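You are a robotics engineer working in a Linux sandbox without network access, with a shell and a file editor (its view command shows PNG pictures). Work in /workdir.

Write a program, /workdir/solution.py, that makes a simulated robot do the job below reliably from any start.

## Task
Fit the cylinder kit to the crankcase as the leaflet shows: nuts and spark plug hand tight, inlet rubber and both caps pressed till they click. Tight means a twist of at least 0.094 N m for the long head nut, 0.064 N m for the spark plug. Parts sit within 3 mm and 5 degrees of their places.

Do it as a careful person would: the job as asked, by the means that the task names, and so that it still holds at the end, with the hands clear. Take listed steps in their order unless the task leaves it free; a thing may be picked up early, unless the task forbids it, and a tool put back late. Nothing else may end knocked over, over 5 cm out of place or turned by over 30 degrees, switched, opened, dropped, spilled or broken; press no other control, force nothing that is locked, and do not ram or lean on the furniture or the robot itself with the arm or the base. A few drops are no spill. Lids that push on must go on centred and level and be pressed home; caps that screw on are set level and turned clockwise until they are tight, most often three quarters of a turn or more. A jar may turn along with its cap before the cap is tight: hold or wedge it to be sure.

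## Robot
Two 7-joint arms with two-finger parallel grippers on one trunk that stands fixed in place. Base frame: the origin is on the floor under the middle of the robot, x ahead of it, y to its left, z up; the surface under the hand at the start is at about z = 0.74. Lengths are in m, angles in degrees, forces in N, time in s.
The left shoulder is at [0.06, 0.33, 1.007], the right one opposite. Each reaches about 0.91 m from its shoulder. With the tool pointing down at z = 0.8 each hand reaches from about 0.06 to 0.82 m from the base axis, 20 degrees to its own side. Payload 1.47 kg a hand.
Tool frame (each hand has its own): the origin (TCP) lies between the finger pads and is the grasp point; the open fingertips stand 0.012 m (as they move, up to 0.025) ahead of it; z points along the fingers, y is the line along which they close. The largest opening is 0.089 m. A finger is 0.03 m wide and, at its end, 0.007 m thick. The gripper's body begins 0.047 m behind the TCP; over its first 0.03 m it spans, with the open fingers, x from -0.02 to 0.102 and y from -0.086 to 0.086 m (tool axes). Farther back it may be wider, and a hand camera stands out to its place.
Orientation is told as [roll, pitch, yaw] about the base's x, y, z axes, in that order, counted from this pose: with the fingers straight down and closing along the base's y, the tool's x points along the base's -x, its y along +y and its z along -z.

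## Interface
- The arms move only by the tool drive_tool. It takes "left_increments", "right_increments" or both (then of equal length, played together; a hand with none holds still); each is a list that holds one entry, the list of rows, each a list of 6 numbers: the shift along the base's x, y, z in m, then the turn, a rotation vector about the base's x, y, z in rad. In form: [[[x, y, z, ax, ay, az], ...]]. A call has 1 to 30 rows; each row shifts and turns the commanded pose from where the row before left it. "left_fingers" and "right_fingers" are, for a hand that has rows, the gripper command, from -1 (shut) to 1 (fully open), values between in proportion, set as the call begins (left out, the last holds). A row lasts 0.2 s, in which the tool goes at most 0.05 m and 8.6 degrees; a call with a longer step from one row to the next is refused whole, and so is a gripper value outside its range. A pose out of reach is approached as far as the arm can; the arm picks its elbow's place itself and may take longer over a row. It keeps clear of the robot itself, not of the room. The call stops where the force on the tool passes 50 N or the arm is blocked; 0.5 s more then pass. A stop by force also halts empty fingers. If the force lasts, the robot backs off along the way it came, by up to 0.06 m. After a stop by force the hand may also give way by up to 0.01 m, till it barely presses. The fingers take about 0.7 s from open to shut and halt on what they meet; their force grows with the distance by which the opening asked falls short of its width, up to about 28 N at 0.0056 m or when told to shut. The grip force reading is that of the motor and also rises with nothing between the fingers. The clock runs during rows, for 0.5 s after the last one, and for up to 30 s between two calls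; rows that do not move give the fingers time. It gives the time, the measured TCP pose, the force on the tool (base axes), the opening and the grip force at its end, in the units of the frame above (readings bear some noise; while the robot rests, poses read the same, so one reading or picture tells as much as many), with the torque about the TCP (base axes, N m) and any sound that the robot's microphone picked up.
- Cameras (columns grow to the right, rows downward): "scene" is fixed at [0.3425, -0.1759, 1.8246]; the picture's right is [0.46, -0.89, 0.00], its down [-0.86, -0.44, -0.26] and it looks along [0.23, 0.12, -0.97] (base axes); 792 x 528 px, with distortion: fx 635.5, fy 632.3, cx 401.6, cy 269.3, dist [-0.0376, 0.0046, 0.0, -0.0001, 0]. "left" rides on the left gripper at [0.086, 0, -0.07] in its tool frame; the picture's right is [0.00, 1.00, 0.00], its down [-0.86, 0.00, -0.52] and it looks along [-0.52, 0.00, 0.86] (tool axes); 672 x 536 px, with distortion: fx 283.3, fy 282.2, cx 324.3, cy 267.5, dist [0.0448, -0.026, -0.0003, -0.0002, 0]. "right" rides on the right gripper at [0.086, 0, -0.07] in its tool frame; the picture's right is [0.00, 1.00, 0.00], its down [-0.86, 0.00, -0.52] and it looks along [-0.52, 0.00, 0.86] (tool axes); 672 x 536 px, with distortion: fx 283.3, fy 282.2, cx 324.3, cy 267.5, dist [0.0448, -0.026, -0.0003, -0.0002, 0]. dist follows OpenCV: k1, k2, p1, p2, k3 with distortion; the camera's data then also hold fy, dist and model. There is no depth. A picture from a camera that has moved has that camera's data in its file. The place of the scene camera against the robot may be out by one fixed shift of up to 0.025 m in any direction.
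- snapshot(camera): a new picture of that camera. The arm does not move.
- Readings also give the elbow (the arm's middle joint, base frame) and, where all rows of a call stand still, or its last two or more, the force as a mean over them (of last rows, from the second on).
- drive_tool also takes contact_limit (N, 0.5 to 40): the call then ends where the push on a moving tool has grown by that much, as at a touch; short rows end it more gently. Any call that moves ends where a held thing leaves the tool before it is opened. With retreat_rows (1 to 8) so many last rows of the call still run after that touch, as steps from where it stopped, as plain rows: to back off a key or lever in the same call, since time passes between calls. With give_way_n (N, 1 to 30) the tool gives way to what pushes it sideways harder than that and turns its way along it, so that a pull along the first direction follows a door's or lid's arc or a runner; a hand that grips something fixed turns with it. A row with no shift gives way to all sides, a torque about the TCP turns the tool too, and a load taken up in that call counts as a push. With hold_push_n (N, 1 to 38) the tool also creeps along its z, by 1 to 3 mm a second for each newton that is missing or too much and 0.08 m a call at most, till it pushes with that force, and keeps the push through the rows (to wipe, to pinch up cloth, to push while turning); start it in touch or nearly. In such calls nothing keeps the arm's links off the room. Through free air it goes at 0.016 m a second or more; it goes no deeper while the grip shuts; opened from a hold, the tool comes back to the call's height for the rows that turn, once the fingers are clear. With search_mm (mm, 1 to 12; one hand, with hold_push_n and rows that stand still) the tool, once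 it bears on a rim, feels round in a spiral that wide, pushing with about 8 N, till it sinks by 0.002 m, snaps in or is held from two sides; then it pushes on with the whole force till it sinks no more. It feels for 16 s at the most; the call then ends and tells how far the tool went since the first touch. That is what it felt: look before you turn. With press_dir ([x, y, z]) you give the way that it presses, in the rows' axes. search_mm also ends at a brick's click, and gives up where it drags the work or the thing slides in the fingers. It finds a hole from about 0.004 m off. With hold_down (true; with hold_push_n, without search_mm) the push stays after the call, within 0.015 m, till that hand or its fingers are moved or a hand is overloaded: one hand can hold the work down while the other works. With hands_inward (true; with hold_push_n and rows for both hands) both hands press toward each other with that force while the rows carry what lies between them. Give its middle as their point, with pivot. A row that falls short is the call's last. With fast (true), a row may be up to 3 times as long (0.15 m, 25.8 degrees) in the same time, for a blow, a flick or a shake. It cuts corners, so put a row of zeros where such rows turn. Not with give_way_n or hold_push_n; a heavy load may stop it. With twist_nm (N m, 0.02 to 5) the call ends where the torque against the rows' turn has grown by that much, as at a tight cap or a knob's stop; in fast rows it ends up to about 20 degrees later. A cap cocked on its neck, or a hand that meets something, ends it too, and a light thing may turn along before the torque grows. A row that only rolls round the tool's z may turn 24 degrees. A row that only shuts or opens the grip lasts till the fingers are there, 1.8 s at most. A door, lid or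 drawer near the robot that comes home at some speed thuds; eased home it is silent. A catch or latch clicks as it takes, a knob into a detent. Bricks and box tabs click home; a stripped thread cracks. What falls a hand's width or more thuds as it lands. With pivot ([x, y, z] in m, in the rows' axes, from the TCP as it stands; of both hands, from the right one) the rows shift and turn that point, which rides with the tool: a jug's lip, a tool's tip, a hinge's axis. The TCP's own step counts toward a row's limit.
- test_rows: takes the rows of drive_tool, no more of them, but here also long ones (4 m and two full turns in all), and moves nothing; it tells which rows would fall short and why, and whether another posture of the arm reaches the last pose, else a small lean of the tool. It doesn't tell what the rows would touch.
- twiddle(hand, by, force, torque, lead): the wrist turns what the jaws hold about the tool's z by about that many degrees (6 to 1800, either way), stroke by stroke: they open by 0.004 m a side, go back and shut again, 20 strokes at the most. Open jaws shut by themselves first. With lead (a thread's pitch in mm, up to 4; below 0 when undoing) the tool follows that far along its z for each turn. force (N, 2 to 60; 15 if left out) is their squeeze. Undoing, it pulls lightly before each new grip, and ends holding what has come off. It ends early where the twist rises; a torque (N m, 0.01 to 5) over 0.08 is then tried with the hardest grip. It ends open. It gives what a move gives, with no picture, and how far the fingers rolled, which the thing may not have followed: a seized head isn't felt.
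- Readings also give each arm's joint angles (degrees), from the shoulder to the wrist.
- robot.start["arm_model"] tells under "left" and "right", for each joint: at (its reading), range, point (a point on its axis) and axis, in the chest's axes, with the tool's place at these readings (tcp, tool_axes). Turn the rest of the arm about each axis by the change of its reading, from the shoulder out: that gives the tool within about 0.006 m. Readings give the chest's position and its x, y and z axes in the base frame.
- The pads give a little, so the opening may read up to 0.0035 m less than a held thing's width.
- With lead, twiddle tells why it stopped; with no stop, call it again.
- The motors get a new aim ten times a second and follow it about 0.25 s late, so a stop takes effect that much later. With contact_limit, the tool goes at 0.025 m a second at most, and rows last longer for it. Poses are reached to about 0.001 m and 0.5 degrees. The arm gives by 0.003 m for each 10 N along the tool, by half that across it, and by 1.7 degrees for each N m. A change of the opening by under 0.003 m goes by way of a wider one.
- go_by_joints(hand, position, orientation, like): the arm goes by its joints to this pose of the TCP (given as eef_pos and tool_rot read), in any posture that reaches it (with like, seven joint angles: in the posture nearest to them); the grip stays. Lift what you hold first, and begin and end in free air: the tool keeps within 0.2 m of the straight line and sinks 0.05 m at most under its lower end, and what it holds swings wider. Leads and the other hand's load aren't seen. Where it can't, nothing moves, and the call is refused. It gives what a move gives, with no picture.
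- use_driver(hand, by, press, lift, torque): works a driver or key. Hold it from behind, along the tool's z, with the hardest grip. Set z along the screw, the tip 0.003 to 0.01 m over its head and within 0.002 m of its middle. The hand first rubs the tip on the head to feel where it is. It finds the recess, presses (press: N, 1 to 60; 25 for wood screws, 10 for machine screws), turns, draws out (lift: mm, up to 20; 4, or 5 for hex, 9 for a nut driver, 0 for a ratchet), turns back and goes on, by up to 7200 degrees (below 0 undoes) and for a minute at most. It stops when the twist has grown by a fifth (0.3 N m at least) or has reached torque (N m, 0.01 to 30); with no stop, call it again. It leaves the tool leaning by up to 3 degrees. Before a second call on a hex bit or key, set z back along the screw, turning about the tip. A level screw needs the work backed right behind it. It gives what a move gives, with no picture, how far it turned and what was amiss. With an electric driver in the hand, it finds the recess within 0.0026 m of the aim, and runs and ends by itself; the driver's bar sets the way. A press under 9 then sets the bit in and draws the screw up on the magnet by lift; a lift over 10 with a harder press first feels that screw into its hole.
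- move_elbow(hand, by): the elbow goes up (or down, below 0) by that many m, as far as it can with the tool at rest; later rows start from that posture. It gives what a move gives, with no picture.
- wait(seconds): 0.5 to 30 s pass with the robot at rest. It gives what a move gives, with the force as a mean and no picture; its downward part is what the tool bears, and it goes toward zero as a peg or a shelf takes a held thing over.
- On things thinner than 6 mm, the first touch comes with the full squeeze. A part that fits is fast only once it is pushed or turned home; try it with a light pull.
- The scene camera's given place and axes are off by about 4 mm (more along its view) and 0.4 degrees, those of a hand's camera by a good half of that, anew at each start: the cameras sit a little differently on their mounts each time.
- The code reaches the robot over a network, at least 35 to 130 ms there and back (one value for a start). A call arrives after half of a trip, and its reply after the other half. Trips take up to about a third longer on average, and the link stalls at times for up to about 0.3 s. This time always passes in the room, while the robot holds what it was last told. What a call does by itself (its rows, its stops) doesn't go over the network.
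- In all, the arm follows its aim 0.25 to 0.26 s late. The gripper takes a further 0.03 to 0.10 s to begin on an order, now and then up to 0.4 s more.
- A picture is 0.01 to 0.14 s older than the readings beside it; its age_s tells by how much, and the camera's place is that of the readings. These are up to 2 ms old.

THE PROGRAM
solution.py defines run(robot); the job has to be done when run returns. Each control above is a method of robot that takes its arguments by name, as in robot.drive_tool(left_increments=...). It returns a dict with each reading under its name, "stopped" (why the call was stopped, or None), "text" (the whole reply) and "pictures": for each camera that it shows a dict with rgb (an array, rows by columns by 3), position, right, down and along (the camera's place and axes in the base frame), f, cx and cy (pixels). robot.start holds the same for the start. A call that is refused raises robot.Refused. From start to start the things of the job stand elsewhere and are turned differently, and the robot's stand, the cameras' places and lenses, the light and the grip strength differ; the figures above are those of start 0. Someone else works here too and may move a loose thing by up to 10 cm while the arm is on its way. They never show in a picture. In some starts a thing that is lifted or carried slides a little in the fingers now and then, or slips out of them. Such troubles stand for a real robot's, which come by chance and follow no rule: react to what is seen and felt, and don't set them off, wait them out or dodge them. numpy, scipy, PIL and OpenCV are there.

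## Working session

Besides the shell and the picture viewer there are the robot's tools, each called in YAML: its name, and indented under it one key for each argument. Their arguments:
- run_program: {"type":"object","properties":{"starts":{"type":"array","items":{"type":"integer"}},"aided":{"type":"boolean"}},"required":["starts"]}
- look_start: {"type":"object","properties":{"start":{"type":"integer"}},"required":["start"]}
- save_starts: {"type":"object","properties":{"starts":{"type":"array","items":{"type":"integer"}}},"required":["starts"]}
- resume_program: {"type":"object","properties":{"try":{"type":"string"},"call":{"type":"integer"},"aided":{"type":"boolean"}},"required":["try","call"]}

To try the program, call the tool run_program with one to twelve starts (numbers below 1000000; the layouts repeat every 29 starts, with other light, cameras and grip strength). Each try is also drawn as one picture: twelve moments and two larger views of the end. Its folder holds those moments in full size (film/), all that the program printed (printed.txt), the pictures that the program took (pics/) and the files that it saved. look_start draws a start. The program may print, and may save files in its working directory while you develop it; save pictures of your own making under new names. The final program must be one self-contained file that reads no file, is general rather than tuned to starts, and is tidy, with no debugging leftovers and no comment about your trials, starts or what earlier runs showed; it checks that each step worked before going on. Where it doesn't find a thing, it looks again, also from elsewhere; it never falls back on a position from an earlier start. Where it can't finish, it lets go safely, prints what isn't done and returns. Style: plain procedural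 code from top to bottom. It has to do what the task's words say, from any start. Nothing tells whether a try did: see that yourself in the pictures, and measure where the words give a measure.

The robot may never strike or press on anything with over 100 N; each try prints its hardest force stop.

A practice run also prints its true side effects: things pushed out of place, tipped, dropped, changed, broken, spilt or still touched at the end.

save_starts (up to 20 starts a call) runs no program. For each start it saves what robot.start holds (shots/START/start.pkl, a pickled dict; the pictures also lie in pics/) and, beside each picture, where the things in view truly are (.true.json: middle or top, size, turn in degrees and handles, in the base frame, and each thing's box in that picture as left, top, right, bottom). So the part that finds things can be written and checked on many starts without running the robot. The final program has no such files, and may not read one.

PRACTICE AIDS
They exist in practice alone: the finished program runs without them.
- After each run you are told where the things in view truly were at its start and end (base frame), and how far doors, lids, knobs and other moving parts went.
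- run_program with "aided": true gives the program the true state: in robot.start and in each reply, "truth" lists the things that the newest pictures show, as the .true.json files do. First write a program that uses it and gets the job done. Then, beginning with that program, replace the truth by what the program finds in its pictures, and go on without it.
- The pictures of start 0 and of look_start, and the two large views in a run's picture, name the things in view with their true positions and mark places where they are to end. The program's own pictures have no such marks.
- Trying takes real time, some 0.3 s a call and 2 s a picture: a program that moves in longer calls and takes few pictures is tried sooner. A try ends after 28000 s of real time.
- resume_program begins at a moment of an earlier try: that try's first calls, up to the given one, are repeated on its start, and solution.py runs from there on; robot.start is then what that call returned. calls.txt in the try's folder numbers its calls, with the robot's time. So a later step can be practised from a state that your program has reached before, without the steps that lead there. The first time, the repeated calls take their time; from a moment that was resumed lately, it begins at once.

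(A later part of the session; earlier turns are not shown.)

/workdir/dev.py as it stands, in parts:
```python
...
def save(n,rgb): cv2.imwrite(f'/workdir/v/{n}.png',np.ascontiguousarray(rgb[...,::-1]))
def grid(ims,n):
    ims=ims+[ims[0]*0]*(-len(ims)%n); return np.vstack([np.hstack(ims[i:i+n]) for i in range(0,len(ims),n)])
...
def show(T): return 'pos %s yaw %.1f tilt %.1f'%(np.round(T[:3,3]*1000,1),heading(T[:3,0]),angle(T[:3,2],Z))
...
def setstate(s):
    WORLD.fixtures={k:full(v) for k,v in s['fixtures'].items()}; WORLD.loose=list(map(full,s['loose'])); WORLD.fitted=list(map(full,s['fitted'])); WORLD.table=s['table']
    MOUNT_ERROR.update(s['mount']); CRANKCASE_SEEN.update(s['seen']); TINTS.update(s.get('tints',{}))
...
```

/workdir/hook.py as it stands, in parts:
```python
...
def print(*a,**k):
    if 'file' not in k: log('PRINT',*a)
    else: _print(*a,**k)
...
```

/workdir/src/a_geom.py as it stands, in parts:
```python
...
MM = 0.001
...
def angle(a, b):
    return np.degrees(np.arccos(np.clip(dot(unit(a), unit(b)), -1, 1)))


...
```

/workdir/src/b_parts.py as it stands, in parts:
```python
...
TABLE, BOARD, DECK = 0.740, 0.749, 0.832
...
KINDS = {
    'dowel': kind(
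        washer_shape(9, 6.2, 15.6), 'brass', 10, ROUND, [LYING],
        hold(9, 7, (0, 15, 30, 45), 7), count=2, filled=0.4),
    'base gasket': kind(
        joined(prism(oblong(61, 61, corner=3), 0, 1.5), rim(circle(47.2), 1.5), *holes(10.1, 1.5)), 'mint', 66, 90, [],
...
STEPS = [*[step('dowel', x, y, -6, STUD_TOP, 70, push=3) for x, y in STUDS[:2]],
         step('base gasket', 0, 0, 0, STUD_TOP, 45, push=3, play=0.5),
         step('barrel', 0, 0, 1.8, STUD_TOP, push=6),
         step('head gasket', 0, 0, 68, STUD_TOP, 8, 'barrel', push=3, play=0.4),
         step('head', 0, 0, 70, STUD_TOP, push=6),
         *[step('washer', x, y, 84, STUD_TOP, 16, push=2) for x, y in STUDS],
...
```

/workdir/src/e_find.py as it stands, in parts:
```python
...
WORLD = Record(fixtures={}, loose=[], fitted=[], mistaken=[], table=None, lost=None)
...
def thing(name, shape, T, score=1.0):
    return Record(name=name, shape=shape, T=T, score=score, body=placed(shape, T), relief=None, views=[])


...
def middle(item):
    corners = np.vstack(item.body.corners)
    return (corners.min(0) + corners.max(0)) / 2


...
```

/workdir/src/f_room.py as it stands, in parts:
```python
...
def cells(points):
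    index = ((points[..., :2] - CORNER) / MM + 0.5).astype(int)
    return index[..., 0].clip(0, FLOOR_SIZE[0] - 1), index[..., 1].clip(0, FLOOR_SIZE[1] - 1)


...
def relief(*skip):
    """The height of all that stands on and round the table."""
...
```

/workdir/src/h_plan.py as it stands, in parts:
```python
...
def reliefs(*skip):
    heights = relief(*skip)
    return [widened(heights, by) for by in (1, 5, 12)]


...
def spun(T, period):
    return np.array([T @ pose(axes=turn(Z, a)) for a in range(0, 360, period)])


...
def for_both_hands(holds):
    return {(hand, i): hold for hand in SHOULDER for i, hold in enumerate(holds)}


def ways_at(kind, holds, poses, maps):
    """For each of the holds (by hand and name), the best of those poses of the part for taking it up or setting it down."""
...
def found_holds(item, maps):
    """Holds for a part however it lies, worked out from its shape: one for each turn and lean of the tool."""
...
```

```bash
cd /workdir; cat src/j_insert.py src/k_main.py hook.py
```

```text
# ---------------------------------------------------------------- putting a part in

HOVER = 12 * MM                                                # how far over its first touch a part is lined up


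def seat_of(step, hand, view=None):
    """The part's place as that hand measures it: on the crankcase, in line with the part that guides it."""
    crankcase = CRANKCASE_SEEN[hand]
    guide = next((item for item in WORLD.fitted if item.name == step.guide), None)
    if not guide:
        return crankcase @ step.seat
    T = crankcase @ guide.on_crankcase
    if view:
        screens = [*screens_for(T[:3, 3], guide), *placed(LOAD[hand].item.shape, held(hand)).hulls]
        T = fit(guide.shape, T, [view], (0.3, 0.3, 0.05, 0.05, 0.05, 0.5), (2, 1.5, 1, 1), screens).T
    return shifted(crankcase @ step.seat, (T[:3, 3] - crankcase[:3, 3]) * [1, 1, 0])


def feel_in(hand, push):
    """Feels round for the hole under a part that bears on a rim; tells whether the part is then held in it."""
    return 'sank' in (drive(hand, 3 * STILL, hold_push_n=max(push, 4), search_mm=3, press_dir=[0, 0, -1]) or '')


def sink(hand, step, seat, rise):
    """Lowers the part till it is that far over its seat or bears there, feeling its way where it catches.
    Tells whether it is in."""
    height = lambda: held(hand)[2, 3] - seat[2, 3]
    end = rise if rise and not step.thread else rise - 2.5 * MM
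    far_enough = max(rise + (2.8 if step.clicks else 1.1) * MM, min(step.drop, step.entry - 4 * MM))
    for _ in range(3):
        for level, pace, more in ((step.entry - 4 * MM, MM, 0), (end + 0.018, 2.5 * MM, 5), (end, MM, 2)):
            depth = height() - max(level, end)
            if depth > 0.5 * MM and lower(hand, depth, step.push + more, pace):
                break
        if height() < far_enough:
            return True
        before, caught = height(), feel_in(hand, step.push)
        if height() < far_enough or height() > before - MM:
            break
    return height() < max(far_enough, step.entry + (1 if caught else -3) * MM)


def centre_over(hand, seat, play):
    """Bobs the hand until the part comes to rest right over its seat."""
    for _ in range(8):
        miss = (seat - held(hand))[:3, 3] * [1, 1, 0]
        if np.linalg.norm(miss) > play:
            drive(hand, [np.r_[0.4 * miss + 1.5 * MM * Z, 0, 0, 0], np.r_[-1.5 * MM * Z, 0, 0, 0]] + STILL)


def screw_in(hand, thread):
    """Turns the part until the twist is reached. One that gets tight far too soon is taken off again."""
    rolled = 0
    for _ in range(5):
        reply = call('twiddle', hand=hand, by=1800, lead=thread.pitch, force=15, torque=thread.twist)
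        rolled += reply['fingers rolled']
        if 'torque asked for' in (reply['stopped'] or ''):
            if rolled / 360 * thread.pitch * MM > 3.5 * MM:
                return True
            call('twiddle', hand=hand, by=-min(rolled + 720, 1800), lead=-thread.pitch, force=25)
            raise Trouble('the thread did not run freely')
    return False


def put_in(step, plan):
    """Takes the held part to its place and fits it. Tells whether it was felt or heard to be fast there."""
    hand, load = plan.hand, LOAD[plan.hand]
    spin = inverse(step.seat) @ plan.leave.T
    travel(hand, shifted(seat_of(step, hand) @ spin, (step.entry + HOVER) * Z) @ inverse(load.T))
    seat = seat_of(step, hand, check_load(hand)) @ spin
    if angle((load.T @ load.hold.tool)[:3, 2], Z) > (4 if step.thread else 10):
        raise Trouble(f'the {step.name} has swung between the fingers')
    line_up(hand, shifted(seat, (step.entry + 2 * MM) * Z) @ inverse(load.T), (HOVER - 2 * MM) * Z, contact_limit=6)
    ROBOT.clicked = False
    if not sink(hand, step, seat, step.thread.start if step.thread else plan.leave.rise):
        raise Trouble(f'the {step.name} does not go in')
    if step.play or plan.leave.rise > step.entry:
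        centre_over(hand, seat, step.play or 0.4 * MM)
    for _ in range(2):
        if step.clicks and not ROBOT.clicked:
            lower(hand, 6 * MM, 16)
    tight = screw_in(hand, step.thread) if step.thread else True
    let_go(hand)
    return ROBOT.clicked if step.clicks else tight


def press_home(step, item):
    """Presses the part from above with shut fingers."""
    presses = hold(0, np.vstack(item.shape.corners)[:, 2].max() / MM, (0, 15, 25), spins=range(0, 180, 30))
    ways = ways_in(step, presses, item)
    if not ways:
        raise Trouble(f'the {step.name} cannot be pressed from above')
    hand, i = min(ways, key=lambda key: ways[key].cost)
    top = seat_of(step, hand) @ inverse(step.seat) @ ways[hand, i].T @ presses[i].tool
    use(hand)
    travel(hand, shifted(top, 0.025 * Z), 0)
    line_up(hand, shifted(top, 0.01 * Z), 0.015 * Z, contact_limit=6)
    lower(hand, 0.025, 22)
    lift(hand, 0.025)


def sighted(step, seat, views):
    """The best fit of the part at or over its place."""
    kind, screens = KINDS[step.name], screens_for(seat[:3, 3])
    heights = np.arange(0, min(step.entry, 12 * MM) + MM, 3 * MM)
    guesses = [shifted(seat, height * Z) @ pose(axes=turn(Z, yaw))
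               for height in heights for yaw in ((0, 20, 40) if step.thread else (0,))]
    return max((fit(kind.shape, T, views, (0.5, 0.5, 2, 3, 3, 4), (2, 1.5, 1, 1, 1), screens) for T in guesses),
               key=lambda found: found.evidence)


def seated(step, found, seat):
    high = abs(found.T[2, 3] - seat[2, 3]) > (2.5 if step.thread else 2) * MM
    return found.score > 0.18 and not high and angle(found.T[:3, 2], Z) < 4.5


def inspect(step, hand):
    """Looks at the part's place: from where the hand is and, as long as there is doubt, from other sides."""
    seat, kind = seat_of(step, hand), KINDS[step.name]
    points = carry(seat, kind.shape.edges[::len(kind.shape.edges) // 60 + 1, :3])
    views = [prepare(photograph(hand))]
    found = sighted(step, seat, views)
    for yaw, sure in ((bearings(hand, tool(hand))[5], 0.4), (190, 0.18)):
        if not seated(step, found, seat) or found.score < sure:
            views += close_views(hand, points, yaw, 0.17, elevations=(55, 70, 45, 35))
            found = sighted(step, seat, views)
    item = thing(step.name, kind.shape, found.T, found.score)
    item.seated, item.on_crankcase = seated(step, found, seat), inverse(CRANKCASE_SEEN[hand]) @ found.T
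    return item
# ---------------------------------------------------------------- the job

def choose(step, tried):
    """The best plan for any loose part of the kind that the step needs."""
    ways = ways_in(step, KINDS[step.name].holds)
    plans = [plan_for(item, ways, tried) for item in WORLD.loose if item.name == step.name]
    if not any(plans):
        raise Trouble(f'no {step.name} was found that can be taken up')
    return min(filter(None, plans), key=lambda plan: plan.cost)


def confirm(step, hand, fast):
    """Tells whether the part is home. One that is at its place but not home counts as loose again."""
    item = inspect(step, hand)
    if item.seated and step.clicks and not fast:
        press_home(step, item)
        fast = True
    if item.seated and (fast or not step.thread):
        WORLD.fitted.append(item)
        return True
    if item.score > 0.25:
        WORLD.loose.append(item)
    else:
        WORLD.lost = hand, item.T[:3, 3]
    return False


def advance(step, tried):
    """Does the next thing that the step needs; tells whether that completed it."""
    if WORLD.lost and np.linalg.norm((WORLD.lost[1] - seat_of(step, WORLD.lost[0])[:3, 3])[:2]) < 0.03:
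        (hand, _), WORLD.lost = WORLD.lost, None
        if confirm(step, hand, False):
            return True
    if missing(step.name):
        search(step.name)
    plan = choose(step, tried)
    try:
        if not seen_by(plan.hand, plan.item):
            look_closely(plan)
            return False
        tried[plan.key] += 1
        take_up(plan)
        if plan.direct:
            return confirm(step, plan.hand, put_in(step, plan))
        set_down(plan.hand, plan.leave.T)
        return False
    except Trouble:
        tried[plan.hand] += 1
        raise


def fit_part(step):
    tried = Counter()
    for _ in range(14):
        try:
            if advance(step, tried):
                return
        except Trouble as trouble:
            print(f'{step.name}: {trouble}; trying again')
            free_hands()
    raise Trouble(f'the {step.name} could not be fitted')


def run(robot):
    ROBOT.link, ROBOT.now = robot, robot.start
    try:
        take_stand()
        survey()
        for step in STEPS:
            fit_part(step)
        for step, item in zip(STEPS, WORLD.fitted):
            if step.clicks and ROBOT.popped and step.name != 'inlet rubber':
                press_home(step, item)
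    except Trouble as trouble:
        print(f'Stopped: {trouble}. Not fitted:', ', '.join(step.name for step in STEPS[len(WORLD.fitted):]))
    for hand in SHOULDER:
        with suppress(Trouble):
            travel(hand, parking(hand))

# ---- development hooks (not part of the solution)
import pickle, time, re
np.set_printoptions(precision=1,suppress=True,linewidth=200)
DEV=Record(f=None,n=0,tag='',save=True,calls=0)
def log(*a):
    if DEV.f is None: DEV.f=open('log.txt','w')
    print('%4.0f'%(ROBOT.now.get('clock',0) if ROBOT.now else 0),*a,file=DEV.f,flush=True)
def show(T): return '%s y%.0f t%.1f'%(np.round(T[:3,3]*1000,1),heading(T[:3,0]),angle(T[:3,2],Z))
def mmdeg(d): return d*np.repeat([1000,57.3],3)
def _wrap(name):
    def deco(f):
        orig=globals()[name]; globals()[name]=lambda *a,**k: f(orig,*a,**k)
    return deco
def _bare(i): return Record(name=i.name,T=i.T,score=i.score,on_crankcase=getattr(i,'on_crankcase',None))
def _state():
    return dict(fixtures={k:_bare(v) for k,v in WORLD.fixtures.items()},loose=[_bare(i) for i in WORLD.loose],fitted=[_bare(i) for i in WORLD.fitted],table=WORLD.table,mount=dict(MOUNT_ERROR),seen=dict(CRANKCASE_SEEN),tints=dict(TINTS),calls=DEV.calls)
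@_wrap('photograph')
def _(o,hand):
    view=o(hand); DEV.n+=1; DEV.calls+=1; view.name='%03d'%DEV.n
    ok,jpg=cv2.imencode('.png',view.rgb.astype(np.uint8),[cv2.IMWRITE_PNG_COMPRESSION,1]); L=LOAD[hand]
    st=_state(); st.pop('tints')
    pickle.dump(dict(png=jpg,hand=hand,given=view.given,focal=view.focal,centre=view.centre,dist=view.dist,width=opening(hand),mount=MOUNT_ERROR[hand],tag=DEV.tag,state=st,load=L and (L.item.name,L.T,L.hold)),open(view.name+'.pkl','wb'))
    return view
@_wrap('call')
def _(o,control,**a):
    DEV.calls+=1; open('last.txt','w').write('%s %d %s %s'%(time.ctime(),DEV.calls,control,a))
    try: return o(control,**a)
    finally:
        t=ROBOT.now['text']; st=ROBOT.now['stopped']; h=re.findall(r'heard: [^\n]*',t)
        if h or (st and 'as much as was asked' not in st and 'search_mm' not in a and control!='twiddle'): log('   !',control,h,(st or '')[:110])
        if control=='twiddle': log('   twiddle',ROBOT.now.get('fingers rolled'),ROBOT.now.get('strokes'),(st or '')[:70],'z %.1f'%((tool(a['hand'])[2,3]-DECK)*1000))
@_wrap('travel')
def _(o,hand,goal,width=None):
    try: o(hand,goal,width)
    finally:
        j,st,el,wr=posture(hand,tool(hand)); e=np.array(ROBOT.now[hand+'_elbow'])-el; m=difference(goal,tool(hand))
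        if np.linalg.norm(e)>0.12 or ROBOT.now['stopped'] or not arrived(hand,goal):
            log('   travel',hand,(goal[:3,3]*1000).round(),'miss',mmdeg(m),'elbow off %.0f'%(np.linalg.norm(e)*1000),np.array(ROBOT.now[hand+'_joint angles']).round(),j.round())
@_wrap('survey')
def _(o):
    o(); log('survey',' '.join('%s %.2f'%(k[:5],v.score) for k,v in WORLD.fixtures.items()),'|',' '.join('%s %.0f'%(i.name.split()[-1][:4],i.score*100) for i in WORLD.loose),'| missing',[n for n in KINDS if missing(n)],'| L-R',mmdeg(difference(CRANKCASE_SEEN['left'],CRANKCASE_SEEN['right']))[[0,1,2,5]])
@_wrap('search')
def _(o,name):
    n=DEV.n; o(name); log('  search',name,'views',n+1,DEV.n,'missing',[n for n in KINDS if missing(n)])
@_wrap('fit_part')
def _(o,step):
    k=[i for i,s in enumerate(STEPS) if s is step][0]; log('==',k,step.name,'call',DEV.calls); pickle.dump(_state(),open('state%02d.pk'%k,'wb')); o(step)
@_wrap('look_closely')
def _(o,plan):
    o(plan); new=[i for i in WORLD.loose if i.name==plan.item.name][-1:]
    log('  look',plan.hand[0],'#%d'%DEV.n,'was %.2f'%plan.item.score,*['now %.2f %s moved %s'%(i.score,show(i.T),(middle(i)-middle(plan.item))*1000) for i in new],'LOST' if WORLD.lost else '')
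@_wrap('still_there')
def _(o,item,view,screens):
    DEV.still=rated(item.name, fit(item.shape, item.T, [view], (0.3,) * 6, (1.5, 1), screens), [view]).score; return o(item,view,screens)
@_wrap('take_up')
def _(o,plan):
    DEV.still=-1; h=plan.hand; tl=lambda T: angle((T@plan.hold.tool)[:3,2],-Z)
    log('  plan',h[0],'hold',plan.key[1],'cost %.1f tilt %.0f>%.0f'%(plan.cost,tl(plan.take.T),tl(plan.leave.T)),'rise %.0f'%(plan.leave.rise*1e3) if plan.direct else 'STAGE '+show(plan.leave.T))
    try: o(plan)
    finally:
        L=LOAD[h]; log('  take #%d still %.2f w %.1f'%(DEV.n,DEV.still,opening(h)*1000),*(['shift',(L.origin[:3,3]-plan.take.T[:3,3])*1000,'off',mmdeg(difference(L.T@L.hold.tool,np.eye(4)))[[0,2,4]]] if L else []))
@_wrap('check_load')
def _(o,hand):
    a=LOAD[hand].T; v=o(hand)
    if a is not LOAD[hand].T: log('  load #%d SLID'%DEV.n,mmdeg(difference(LOAD[hand].T,a))[[0,1,2,4]],'w %.1f'%(opening(hand)*1000))
    return v
@_wrap('seat_of')
def _(o,step,hand,view=None):
    T=o(step,hand,view)
    if view:
        DEV.seat=T
    return T
def _where(hand):
    return '%s F %s'%((held(hand)[:3,3]-DEV.seat[:3,3])*1000,force(hand)) if LOAD[hand] and hasattr(DEV,'seat') else ''
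@_wrap('lower')
def _(o,hand,depth,push,pace=MM):
    r=o(hand,depth,push,pace); log('   lower %.0f'%(depth*1000),'STOP' if r else '',_where(hand)); return r
@_wrap('feel_in')
def _(o,hand,push):
    r=o(hand,push); log('   feel',_where(hand),(ROBOT.now['stopped'] or '')[30:70]); return r
@_wrap('centre_over')
def _(o,hand,seat,play):
    n=DEV.calls; o(hand,seat,play); log('   centre',DEV.calls-n,_where(hand))
@_wrap('press_home')
def _(o,step,item):
    log('  PRESS',step.name); o(step,item)
@_wrap('sighted')
def _(o,step,seat,views):
    f=o(step,seat,views); log('  sight #%d n%d %.2f'%(DEV.n,len(views),f.score),(f.T[:3,3]-seat[:3,3])*1000,'tilt %.1f'%angle(f.T[:3,2],Z),'ok' if seated(step,f,seat) else 'NOT SEATED'); return f
@_wrap('put_in')
def _(o,step,plan):
    r=o(step,plan)
    if not r: log('  NOT FAST')
    return r
_print=print
def print(*a,**k):
    if 'file' not in k: log('PRINT',*a)
    else: _print(*a,**k)
def restore(path):
    s=pickle.load(open(path,'rb')); shapes={'crankcase':CRANKCASE,'left board':LEFT_BOARD,'right board':RIGHT_BOARD,'leaflet':LEAFLET,**{k:v.shape for k,v in KINDS.items()}}
    def full(b):
        t=thing(b.name,shapes[b.name],b.T,b.score); t.on_crankcase=b.on_crankcase; return t
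    WORLD.fixtures={k:full(v) for k,v in s['fixtures'].items()}; WORLD.loose=list(map(full,s['loose'])); WORLD.fitted=list(map(full,s['fitted'])); WORLD.table=s['table']
    MOUNT_ERROR.update(s['mount']); CRANKCASE_SEEN.update(s['seen']); TINTS.update(s['tints']); DEV.calls=s['calls']
```

```bash
cd /workdir; cat p1.py p3.py dev.py f8.py x8.py lg.py ed.py smoke.py; ls w runs | head -150
```

```text
from dev import *
def load(s):
    Wd,M=pickle.load(open(f'w/{s}.pkl','rb')); WORLD.fixtures,WORLD.loose,WORLD.table,WORLD.fitted=Wd.fixtures,Wd.loose,Wd.table,[]
    for i in WORLD.loose: i.views=[]; i.shape=KINDS[i.name].shape
def tilt(T,h): return angle((T@h.tool)[:3,2],-Z)
if __name__=='__main__':
  for s in map(int,sys.argv[1:]):
    load(s); t=time.time(); out=[]
    for st in STEPS:
        k=KINDS[st.name]; o=st.name.split()[-1][:3]+':'
        for hop in range(4):
            try: p=choose(st,Counter())
            except Trouble:
                o+='FAIL' if any(i.name==st.name for i in WORLD.loose) else '-'; forget(next((j for j in WORLD.loose if j.name==st.name),None)); break
            forget(p.item); h=p.hold
            o+='%s%.1f'%(p.hand[0].upper(),p.cost)+('*' if type(p.key[1]) is tuple else '')+('/%.0f,%.0f'%(tilt(p.take.T,h),tilt(p.leave.T,h)) if max(tilt(p.take.T,h),tilt(p.leave.T,h))>9 else '')
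            if p.direct: o+='^%.0f'%(p.leave.rise*1e3) if p.leave.rise>0 else ''; break
            WORLD.loose.append(thing(st.name,k.shape,p.leave.T)); o+='>'
        WORLD.fitted.append(thing(st.name,k.shape,WORLD.fixtures['crankcase'].T@st.seat)); out+=[o] if '>' in o or 'FAIL' in o or '-' in o or p.cost>4 else []
    print(s,'%.0fs'%(time.time()-t),' '.join(out),flush=True)
# python3 p3.py start name ... : why no plan (w/N.pkl, earlier steps' parts fitted)
from p2 import *
import p2
def load(s,name):
    Wd,M=pickle.load(open(f'w/{s}.pkl','rb')); WORLD.fixtures,WORLD.loose,WORLD.table,WORLD.fitted=Wd.fixtures,Wd.loose,Wd.table,[]
    for i in WORLD.loose: i.views=[]; i.shape=KINDS[i.name].shape
    for st in STEPS:
        if st.name==name: return st
        WORLD.loose=[i for i in WORLD.loose if i.name!=st.name]; WORLD.fitted.append(thing(st.name,KINDS[st.name].shape,WORLD.fixtures['crankcase'].T@st.seat))
if __name__=='__main__':
    ims=[]
    for s,name in zip(sys.argv[1::2],sys.argv[2::2]):
        st=load(s,name)
        for it in WORLD.loose:
            if it.name==name and not ways_at(KINDS[name],spun(it.T,KINDS[name].symmetry),reliefs(it)):
                print(s,end=' '); r=why(it); im=plan_picture(it,r[2],r[3],0.24); im=cv2.resize(im,(360,360),interpolation=cv2.INTER_AREA); cv2.putText(im,s+' '+name,(5,15),0,.5,(255,255,0),1); ims.append(im)
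    save('a',grid(ims,4))
# development helpers: exec the src pieces into this namespace
import glob,pickle,os,time,sys
for _f in sorted(glob.glob('/workdir/src/[a-y]_*.py')): exec(compile(open(_f).read(),_f,'exec'))
SHAPES={k:v.shape for k,v in KINDS.items()}
np.set_printoptions(precision=4,suppress=True,linewidth=200)
def V(f,hand=None):
    pic,r=pickle.load(open(f,'rb')); h=hand or r.get('hand') or ('left' if 'sl' in f else 'right')
    v=make_view(pic,h); v.r=r; v.pic_given=v.given; v.given=pose(r[h+'_eef_pos'],Rotation.from_euler('xyz',r[h+'_tool_rot'],degrees=True).as_matrix()@np.diag([-1,1,-1.]))@CAMERA_MOUNT; v.name=f.split('/')[-1][:-4]
    v.gripper=gripper_shape(v.given@inverse(CAMERA_MOUNT),r[h+'_width'])
    return v
def save(n,rgb): cv2.imwrite(f'/workdir/v/{n}.png',np.ascontiguousarray(rgb[...,::-1]))
def grid(ims,n):
    ims=ims+[ims[0]*0]*(-len(ims)%n); return np.vstack([np.hstack(ims[i:i+n]) for i in range(0,len(ims),n)])
def overlay(v,items,c,size,out=400,screens=(),gain=1.0,flip=True,label=''):
    c=np.array(c,float); u,w=project(v,c); half=size/2*v.focal[0]/carry(inverse(camera(v)),c)[2]; z=out/2/half
    A=np.float32([[-z,0,z*(u+half)],[0,-z,z*(w+half)]])
    im=cv2.warpAffine(np.clip(255*(v.rgb/255)**(1/gain),0,255).astype(np.uint8),A,(out,out),flags=cv2.INTER_CUBIC)
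    for sh,T in items:
        e=sh.edges[visible_edges(sh,T,v,screens,most=3000)]
        if not len(e): continue
        _,_,off,m=match_edges(v,e,T,1.0)
        uv=project(v,carry(T,e[:,:3]))@A[:,:2].T+A[:,2]
        for p,k in zip(uv,m): cv2.circle(im,tuple(np.round(p*4).astype(int)),3,(0,255,255) if k>0.4 else (255,0,255),-1,cv2.LINE_AA,2)
    cv2.putText(im,getattr(v,'name','')+label,(5,15),0,0.5,(255,255,0),1); return im
def measure(build,par,free,T,views,slack,spreads=(3,2,2,1.5,1.5,1,1,1,1),calibrate=False,screens=(),prior=3.0):
    """joint fit of pose, named sizes and (optionally) mount errors"""
    par=dict(par); p0=dict(par); start=T; hands=sorted({v.hand for v in views}) if calibrate else []
    n=6+len(free)+6*len(hands)
    sig=np.r_[np.array(slack)*np.repeat([MM,np.radians(1)],3),[prior]*len(free),([3*MM]*3+[np.radians(.4)]*3)*len(hands)]
    for sp in spreads:
        sh=build(Record(**par)); D=[(build(Record(**{**par,k:par[k]+1e-5})).edges[:,:3]-sh.edges[:,:3])/1e-5 for k in free]
        H=np.diag(sig**-2.); g=-H@np.concatenate([difference(T,start),[par[k]-p0[k] for k in free]]+[difference(MOUNT_ERROR[h],np.eye(4)) for h in hands]); ms=[];os_=[]
        for v in views:
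            rows=visible_edges(sh,T,v,screens,most=1500); e=sh.edges[rows]
            if not len(e): continue
            pts,nm,off,m=match_edges(v,e,T,sp); pull=nm*v.focal/pts[:,2:]; pull=np.c_[pull,-dot(pull,pts[:,:2])/pts[:,2]]
            w=pull@camera(v)[:3,:3].T; J=np.zeros((len(e),n)); J[:,:3]=w; J[:,3:6]=np.cross(e[:,:3]@T[:3,:3].T,w)
            for i,d in enumerate(D): J[:,6+i]=dot(d[rows]@T[:3,:3].T,w)
            if hands:
                i=6+len(free)+6*hands.index(v.hand); J[:,i:i+6]=np.c_[-pull,-np.cross(pts,pull)]
            W=J.T*m/(2+sp**2); H+=W@J; g+=W@off; ms.append(m); os_.append(off)
        s=np.linalg.solve(H,g); T=nudged(T,s[:6])
        for i,k in enumerate(free): par[k]+=s[6+i]
        for i,h in enumerate(hands): MOUNT_ERROR[h]=nudged(MOUNT_ERROR[h],s[6+len(free)+6*i:][:6])
    sd=np.sqrt(np.diag(np.linalg.inv(H))); m=np.concatenate(ms); o=np.concatenate(os_)
    print('score %.3f rms %.3f'%(m.mean(),np.sqrt((m*o*o).sum()/m.sum())),show(T),' '.join(f'{k}={par[k]:.2f}'+(f'(±{sd[6+i]:.1f})' if sd[6+i]>0.15 else '') for i,k in enumerate(free)))
    for h in hands: print(h,'mount',difference(MOUNT_ERROR[h],np.eye(4))*np.repeat([1000,57.3],3))
    return par,T
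def show(T): return 'pos %s yaw %.1f tilt %.1f'%(np.round(T[:3,3]*1000,1),heading(T[:3,0]),angle(T[:3,2],Z))
def W(f):
    """view saved by hook.py"""
    d=pickle.load(open(f,'rb')); rgb=cv2.imdecode(d['png'],1)
    v=make_view(dict(rgb=rgb,right=X,down=Y,along=Z,position=0*X,f=d['focal'][0],fy=d['focal'][1],cx=d['centre'][0],cy=d['centre'][1],dist=d['dist']),d['hand'])
    v.given=d['given']; v.tool=v.given@inverse(CAMERA_MOUNT); v.gripper=gripper_shape(v.tool,d['width']); v.name=f.split('/')[-1][:-4]; v.mount=d['mount']; v.tag=d.get('tag'); v.extra=d
    return v
SHAPES.update({'crankcase':CRANKCASE,'left board':LEFT_BOARD,'right board':RIGHT_BOARD,'leaflet':LEAFLET})
def full(b):
    t=thing(b.name,SHAPES[b.name],b.T,b.score); t.on_crankcase=b.on_crankcase; return t
def setstate(s):
    WORLD.fixtures={k:full(v) for k,v in s['fixtures'].items()}; WORLD.loose=list(map(full,s['loose'])); WORLD.fitted=list(map(full,s['fitted'])); WORLD.table=s['table']
    MOUNT_ERROR.update(s['mount']); CRANKCASE_SEEN.update(s['seen']); TINTS.update(s.get('tints',{}))
def P(run,start,n,state=True):
    """prepared view n of a run; sets WORLD as it was then"""
    d=f'/workdir/runs/{run:03d}_start{start}'; v=W(f'{d}/{n:03d}.pkl')
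    if state:
        setstate(v.extra['state']); TINTS.update(pickle.load(open(d+'/state00.pk','rb'))['tints'])
    return prepare(v)
# whole perception offline on saved surveys -> w/N.pkl
from f7 import *

def setup(s):
    reset(); vs,ov=views_of(s)
    WORLD.fixtures['crankcase']=c=find_crankcase(ov); find_surroundings(ov)
    for h in ('right','left'):
        t=WORLD.fixtures['crankcase']
        if bearings(h,t.T)[0]>0.66: t=WORLD.fixtures[h+' board']
        fit(t.shape,t.T,[v for v in vs if v.hand==h],(5,5,1,.2,.2,3),(8,6,4,3,2,1.5,1,1,1),calibrate=True)
    for k,t in WORLD.fixtures.items(): WORLD.fixtures[k]=fit_fixture(k,t.shape,[t.T],vs)
    return vs,c
from truthlib import truth
def report(s):
    tr=truth(s%29); out=[]
    for name in KINDS:
        its=[c for c in WORLD.loose if c.name==name]; o=[]
        for c in its:
            ts=[x for x in tr if x.name==name]; f=''
            if ts:
                x=min(ts,key=lambda x:np.linalg.norm(middle(c)-x.centre)); d=np.linalg.norm(middle(c)-x.centre)*1000
                dy=wrap(heading(c.T[:3,0])-heading(x.T[:3,0]),KINDS[name].symmetry); dt=angle(c.T[:3,2],Z)-x.tilt
                if d>(13 if x.tilt>30 or name=='barrel' else 5) and len(ts)==KINDS[name].count: f+=' D%.0f'%d
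                if abs(dt)>5 and d<20: f+=' T%.0f'%dt
                if abs(dy)>5 and KINDS[name].symmetry>60 and x.tilt<30: f+=' Y%.0f'%dy
            o.append('%.0f%s'%(c.score*100,f))
        if missing(name) or any(' ' in x for x in o) or min(c.score for c in its)<0.4: out.append(name.split()[-1][:4]+':'+','.join(o)+(' MISSING' if missing(name) else ''))
    return ' '.join(out)
if __name__=='__main__':
  for s in map(int,sys.argv[1:]):
    vs,c=setup(s); t=time.time(); find_parts(vs); T=WORLD.table
    print(s,'%.0fs c0 %.2f'%(time.time()-t,c.score),*['%.2f'%v.score for v in WORLD.fixtures.values()],'tab %.2f %.2f %.2f |'%(T.front,T.left,T.left-T.right),report(s),flush=True)
    for i in everything(): i.relief=None
    pickle.dump((WORLD,MOUNT_ERROR),open(f'w/{s}.pkl','wb'))

find_parts=lambda views: None
def run(robot):
    ROBOT.link, ROBOT.now = robot, robot.start
    take_stand(); survey(); pickle.dump(_state(),open('state00.pk','wb'))
# compact view of run logs: python3 lg.py RUN [start...] ; shows only steps with something unusual unless -a
import sys,glob,re,os
args=[a for a in sys.argv[1:] if a[0]!='-']; run=args[0]
for d in sorted(glob.glob(f'runs/{run}_start*'),key=lambda d:int(d.split('start')[1])):
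    s=d.split('start')[1]
    if args[1:] and s not in args[1:]: continue
    L=open(d+'/log.txt').read().split('\n'); blocks=[[]]
    for l in L:
        if ' == ' in l: blocks.append([])
        if l: blocks[-1].append(l)
    print(f'##### {s} (layout {int(s)%29}) steps {len(blocks)-1}', '' if len(blocks)<2 else blocks[-1][-1][:5])
    for b in blocks:
        t='\n'.join(b)
        if b is blocks[0]:
            if 'missing []' not in t or len(b)>1 or '-a' in sys.argv: print(t[:700])
        elif '-a' in sys.argv or re.search(r'PRINT|PRESS|pop|thud|crack|NOT FAST|travel|search|LOST|! \w+ \[\]',t) or ('NOT SEATED' in b[-1]) or t.count(' plan ')>2 or ('-s' in sys.argv and 'STAGE' in t):
            print('\n'.join(l[:170] for l in (b if len(b)<=40 else b[:30]+['...']+b[-6:])))
def sub(f,a,b,n=1):
    f='/workdir/src/'+f if not f.startswith('/') else f
    s=open(f).read(); assert a in s,(f,a); open(f,'w').write(s.replace(a,b) if n==0 else s.replace(a,b,n))
def redef(f,name,new):
    """replace the top-level def of that name"""
    import re
    f='/workdir/src/'+f; s=open(f).read(); m=re.search(r'^def %s\(.*?(?=\n\n\n|\Z)'%name,s,re.S|re.M); assert m,(f,name)
    tail=s[m.end():]; open(f,'w').write(s[:m.start()]+new.strip('\n')+(tail if tail else '\n') if new.strip() else s[:m.start()]+tail.lstrip('\n'))
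# logic smoke test with a kinematic mock and faked perception
import sys,os,pickle,numpy as np
os.makedirs('/tmp/smoke',exist_ok=True); os.chdir('/tmp/smoke')
import glob
G={'__name__':'sol'}
for f in sorted(glob.glob('/workdir/src/[a-y]_*.py')): exec(compile(open(f).read(),f,'exec'),G)
src=open('/workdir/mock.py').read().split("if __name__")[0].replace('from dev import *','')
exec(src,G)
exec('''
import pickle
Mock.twiddle=lambda s,**a: s.read(**{'fingers rolled':2000},stopped='the twist at the wrist rose to the torque asked for')
def photograph(hand):
    T=tool(hand)
    return Record(hand=hand,rgb=np.zeros((536,672,3),np.float32),given=T@CAMERA_MOUNT,focal=np.array([283.,283]),centre=np.array([330.,268]),dist=np.zeros(5),gripper=gripper_shape(T,opening(hand)),free=np.ones((536,672)))
def prepare(v): return v
def fit(shape,T,*a,**k): return Record(T=T,score=.8,evidence=1)
def colour_share(*a): return 1
def candidate(*a): return None
def holding(h): return True
def survey():
    Wd,M=pickle.load(open(f'/workdir/w/{START}.pkl','rb')); WORLD.fixtures,WORLD.table,WORLD.fitted=Wd.fixtures,Wd.table,[]
    WORLD.loose=[thing(i.name,KINDS[i.name].shape,i.T,i.score) for i in Wd.loose]
    CRANKCASE_SEEN.update(left=WORLD.fixtures['crankcase'].T,right=WORLD.fixtures['crankcase'].T)
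''',G)
exec(compile(open('/workdir/hook.py').read().replace("pickle.dump(dict(png","0 and pickle.dump(dict(png"),'hook','exec'),G)
for s in sys.argv[1:]:
    G['START']=int(s); m=G['Mock'](); G['run'](m); print(s,'sim time',m.t,'calls',G['DEV'].calls,'pics',G['DEV'].n)
runs:
003_start0
004_start0
004_start1
004_start10
004_start11
004_start2
004_start3
004_start4
004_start5
004_start6
004_start7
004_start8
004_start9
005_start12
005_start13
005_start14
005_start15
005_start16
005_start17
005_start18
005_start19
005_start20
005_start21
005_start22
005_start23
006_start24
006_start25
006_start26
006_start27
006_start28
007_start15
008_start20
009_start10
009_start20
009_start21
009_start6
010_start20
011_start5
012_start20
013_start20
014_start20
015_start20
016_start20
017_start20
018_start20
019_start20
020_start29
020_start34
020_start35
020_start52
021_start31
021_start36
021_start38
021_start39
021_start40
021_start41
021_start45
021_start47
021_start48
021_start50
021_start52
021_start55
022_start31
022_start38
022_start40
022_start41
023_start38
024_start31
024_start38
024_start40
024_start41
025_start59
025_start61
025_start62
025_start66
026_start87
026_start88
026_start89
026_start90
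026_start91
026_start92
026_start93
026_start94
026_start95
026_start96
026_start97
026_start98

w:
0.pkl
1.pkl
10.pkl
11.pkl
12.pkl
13.pkl
14.pkl
15.pkl
16.pkl
17.pkl
18.pkl
19.pkl
2.pkl
20.pkl
21.pkl
22.pkl
23.pkl
24.pkl
25.pkl
26.pkl
27.pkl
28.pkl
29.pkl
3.pkl
31.pkl
34.pkl
35.pkl
36.pkl
38.pkl
39.pkl
4.pkl
40.pkl
41.pkl
45.pkl
47.pkl
5.pkl
50.pkl
52.pkl
55.pkl
6.pkl
7.pkl
8.pkl
87.pkl
88.pkl
89.pkl
9.pkl
90.pkl
91.pkl
92.pkl
93.pkl
94.pkl
95.pkl
96.pkl
97.pkl
98.pkl
```

```bash
cd /workdir; cat p2.py p4.py f7.py truthlib.py | head -150
```

```text
# why can't a part be taken?  python3 p2.py statefile name
from dev import *
def why(item):
    kind=KINDS[item.name]; maps=reliefs(item); poses=spun(item.T,kind.symmetry)
    print(item.name,show(item.T),'score %.2f'%item.score)
    rows=[]
    for hand in SHOULDER:
        for i,h in enumerate(kind.holds):
            tools=poses@h.tool; before=[moved(tools,-s*approach(kind,h)*tools[:,:3,2]) for s in (.5,1)]
            st=np.max([strain(hand,T) for T in (tools,before[1],moved(tools,.025*Z))],0)
            clear=np.min([room(maps,T,h.width)[0] for T in (tools,*before)],0)/MM
            bad=np.maximum(st-1,0)*20+np.maximum(-clear,0)+100*(np.abs(tools[:,2,1])>=.45); k=bad.argmin()
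            rows.append((bad[k],'%s hold %d tilt %.0f strain %.2f clear %.1f'%(hand,i,angle(tools[k,:3,2],-Z),st[k],clear[k]),tools[k],h))
    rows.sort(key=lambda r:r[0])
    for r in rows[:2]: print('   ',r[1])
    return rows[0]
def plan_picture(item,T,h,size=0.3):
    H=relief(); c=middle(item); i,j=cells(c); n=int(size/2/MM); H=np.pad(H,n,mode='edge')[i:i+2*n,j:j+2*n]
    im=cv2.applyColorMap(np.uint8(np.clip((H-TABLE)/0.08,0,1)**.5*255),cv2.COLORMAP_VIRIDIS)[...,::-1].copy(); maps=reliefs(item)
    for pts,m in zip(hand_skin(h.width),maps):
        w=carry(T,pts); hit=w[:,2]<m[cells(w)]
        for p,b in sorted(zip(w,hit),key=lambda x:x[1]):
            a=((p-c)/MM+n).astype(int)
            if 0<=a[0]<2*n and 0<=a[1]<2*n: im[a[0],a[1]]=(255,0,0) if b else (255,255,255)
    return cv2.resize(im[::-1,::-1],(450,450),interpolation=cv2.INTER_NEAREST)
if __name__=='__main__':
    ims=[]
    for f,name in zip(sys.argv[1::2],sys.argv[2::2]):
        setstate(pickle.load(open(f,'rb')))
        for it in WORLD.loose:
            if it.name==name:
                r=why(it); ims.append(plan_picture(it,r[2],r[3]))
    save('a',grid(ims,3))
from p3 import *
name=sys.argv[1]
for s in sys.argv[2:]:
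    st=load(s,name); k=KINDS[name]; w=ways_in(st,k.holds); it=[i for i in WORLD.loose if i.name==name][0]
    t=ways_at(k,spun(it.T,k.symmetry),reliefs(it)); c=WORLD.fixtures['crankcase'].T
    print(s,'crank',c[:2,3].round(2),'%.0f'%heading(c[:3,0]),'item',it.T[:2,3].round(2),'y%.0f t%.0f'%(heading(it.T[:3,0]),angle(it.T[:3,2],Z)),'| in',*['%s%d:%.1f'%(h[0],i,v.cost) for (h,i),v in w.items()],'| take',*['%s%d'%(h[0],i) for h,i in t])
# fixtures on new-style surveys
from dev import *
def views_of(s):
    d=sorted(glob.glob(f'runs/0[2-9][0-9]_start{s}'))[-1]; fs=sorted(glob.glob(d+'/0*.pkl'))[:20]; vs=[]
    for f in fs:
        v=W(f)
        if v.extra['state']['loose']: break
        vs.append(prepare(v))
    return vs,[v for v in vs if not v.extra['state']['fixtures']]
def reset():
    TINTS.update(left=0,right=0); WORLD.fixtures.clear(); WORLD.loose.clear(); WORLD.fitted.clear(); MOUNT_ERROR.update(left=np.eye(4),right=np.eye(4))
if __name__=='__main__':
  for s in map(int,sys.argv[1:]):
    d=sorted(glob.glob(f'runs/0[2-9][0-9]_start{s}'))[-1]; reset(); vs,ov=views_of(s); setstate(pickle.load(open(d+'/state00.pk','rb'))); o=[]
    for n in ('left board','right board'):
        it=WORLD.fixtures[n]; T=it.T if it.T[0,0]>0 else it.T@pose(axes=turn(Z,180))
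        o.append('%s%s'%(n[0],'' if it.T[0,0]>0 else ' FLIPPED'))
        for yaw in (0,180):
            f=fit(it.shape,T@pose(axes=turn(Z,yaw)),vs,(8,8,.3,.1,.1,5),(2,1.5,1),most=300); o.append('%.2f/%.0f'%(f.score,f.evidence))
    L=WORLD.fixtures['leaflet']; t=WORLD.table
    print(s,*o,'leaflet %.2f dx %.3f dy %.3f yaw %.0f'%(L.score,L.T[0,3]-t.front,L.T[1,3]-t.left,heading(L.T[:3,0])),'table %.3f %.3f %.3f'%(t.front,t.left,t.right),flush=True)
from dev import *
from cat import rd
import json
NAMES={'crankcase stand':'crankcase','hollow dowel':'dowel','green base gasket':'base gasket','cylinder barrel':'barrel','copper head gasket':'head gasket','cylinder head':'head','head washer':'washer','reed valve block':'reed block','long head nut':'nut'}
OFF={'crankcase':(28,0,1),'dowel':(0,0,8),'base gasket':(0,0,.75),'barrel':(0,-9.5,27),'head gasket':(0,0,.75),'head':(0,0,13),'washer':(0,0,.8),'reed block':(0,0,-8.5),'nut':(0,0,13.3)}
def truth(s):
    out=[]
    for t in json.load(open(f'/workdir/shots/{s}/pics/000_scene.true.json'))['things']:
        n=NAMES.get(t['name'])
        if n:
            R=turn(Z,t['yaw']); out.append(Record(name=n,T=pose(np.array(t['centre'])-R@np.array(OFF[n])*MM,R),tilt=t['tilt'],centre=np.array(t['centre'])))
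    return out
def survey(s): return [V('/workdir/'+rd(s)+'/'+n+'.pkl') for n in ['sl0','sl1','sr0','sr1','sr2','sr3']]
```

```bash
cd /workdir; export OMP_NUM_THREADS=1 OPENBLAS_NUM_THREADS=1; cat > p3.py <<'EOF'
# python3 p3.py start name ... : why no plan (w/N.pkl or a state file; earlier steps' parts fitted)
from dev import *
def load(s,name):
    if s.endswith('.pk'):
        setstate(pickle.load(open(s,'rb'))); return next(st for st in STEPS[len(WORLD.fitted):] if st.name==name)
    Wd,M=pickle.load(open(f'w/{s}.pkl','rb')); WORLD.fixtures,WORLD.loose,WORLD.table,WORLD.fitted=Wd.fixtures,Wd.loose,Wd.table,[]
    for i in WORLD.loose: i.views=[]; i.shape=KINDS[i.name].shape
    for st in STEPS:
        if st.name==name: return st
        WORLD.loose=[i for i in WORLD.loose if i.name!=st.name]; WORLD.fitted.append(thing(st.name,KINDS[st.name].shape,WORLD.fixtures['crankcase'].T@st.seat))
def picture(item,size=0.3):
    H=relief(); c=middle(item); i,j=cells(c); n=int(size/2/MM); H=np.pad(H,n,mode='edge')[i:i+2*n,j:j+2*n]
    im=cv2.applyColorMap(np.uint8(np.clip((H-TABLE)/0.12,0,1)**.5*255),cv2.COLORMAP_VIRIDIS)[...,::-1].copy()
    return cv2.resize(im[::-1,::-1],(450,450),interpolation=cv2.INTER_NEAREST)
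if __name__=='__main__':
    ims=[]
    for s,name in zip(sys.argv[1::2],sys.argv[2::2]):
        st=load(s,name); k=KINDS[name]
        for it in WORLD.loose:
            if it.name==name:
                maps=reliefs(it); t=ways_at(k,for_both_hands(k.holds),spun(it.T,k.symmetry),maps)
                if t and angle(it.T[:3,2],Z)<20: continue
                f=found_holds(it,maps); t2=ways_at(k,f,it.T[None],maps)
                print(s,name,show(it.T),'low %.1f'%((np.vstack(it.body.corners)[:,2].min()-TABLE)*1000),'roll',it.T[2,:3].round(2),'std',len(t),'found',len(f),'reach',len(t2),sorted((round(w.cost,1),k_) for k_,w in t2.items())[:6])
                ims.append(picture(it))
    save('a',grid(ims,3))
EOF
python3 p3.py 45 dowel 47 nut 52 'inlet cap' runs/025_start66/state13.pk nut
```

```text
45 dowel pos [645.  151.3 744.5] yaw -95.2 tilt 89.3 low -0.0 roll [-1.   -0.03  0.01] std 0 found 0 reach 0 []
47 nut pos [ 362.4 -351.8  744.8] yaw -92.5 tilt 85.5 low -1.7 roll [-0.71  0.7   0.08] std 0 found 11 reach 9 [(np.float64(1.5), ('right', (0, 0))), (np.float64(2.3), ('right', (345, 0))), (np.float64(2.4), ('right', (0, -18))), (np.float64(2.5), ('right', (330, 0))), (np.float64(2.6), ('right', (0, -35))), (np.float64(2.8), ('right', (15, 0)))]
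52 inlet cap pos [765.9 155.7 740.5] yaw -2.5 tilt 2.7 low -0.3 roll [ 0.04 -0.01  1.  ] std 0 found 0 reach 0 []
runs/025_start66/state13.pk nut pos [ 508.  -152.8  756. ] yaw 122.9 tilt 91.0 low 8.9 roll [-0.89  0.46 -0.02] std 0 found 81 reach 69 [(np.float64(1.5), ('left', (90, 0))), (np.float64(1.5), ('right', (90, 0))), (np.float64(2.1), ('right', (90, -18))), (np.float64(2.1), ('right', (180, -18))), (np.float64(2.1), ('right', (270, 0))), (np.float64(2.1), ('right', (270, 18)))]
```

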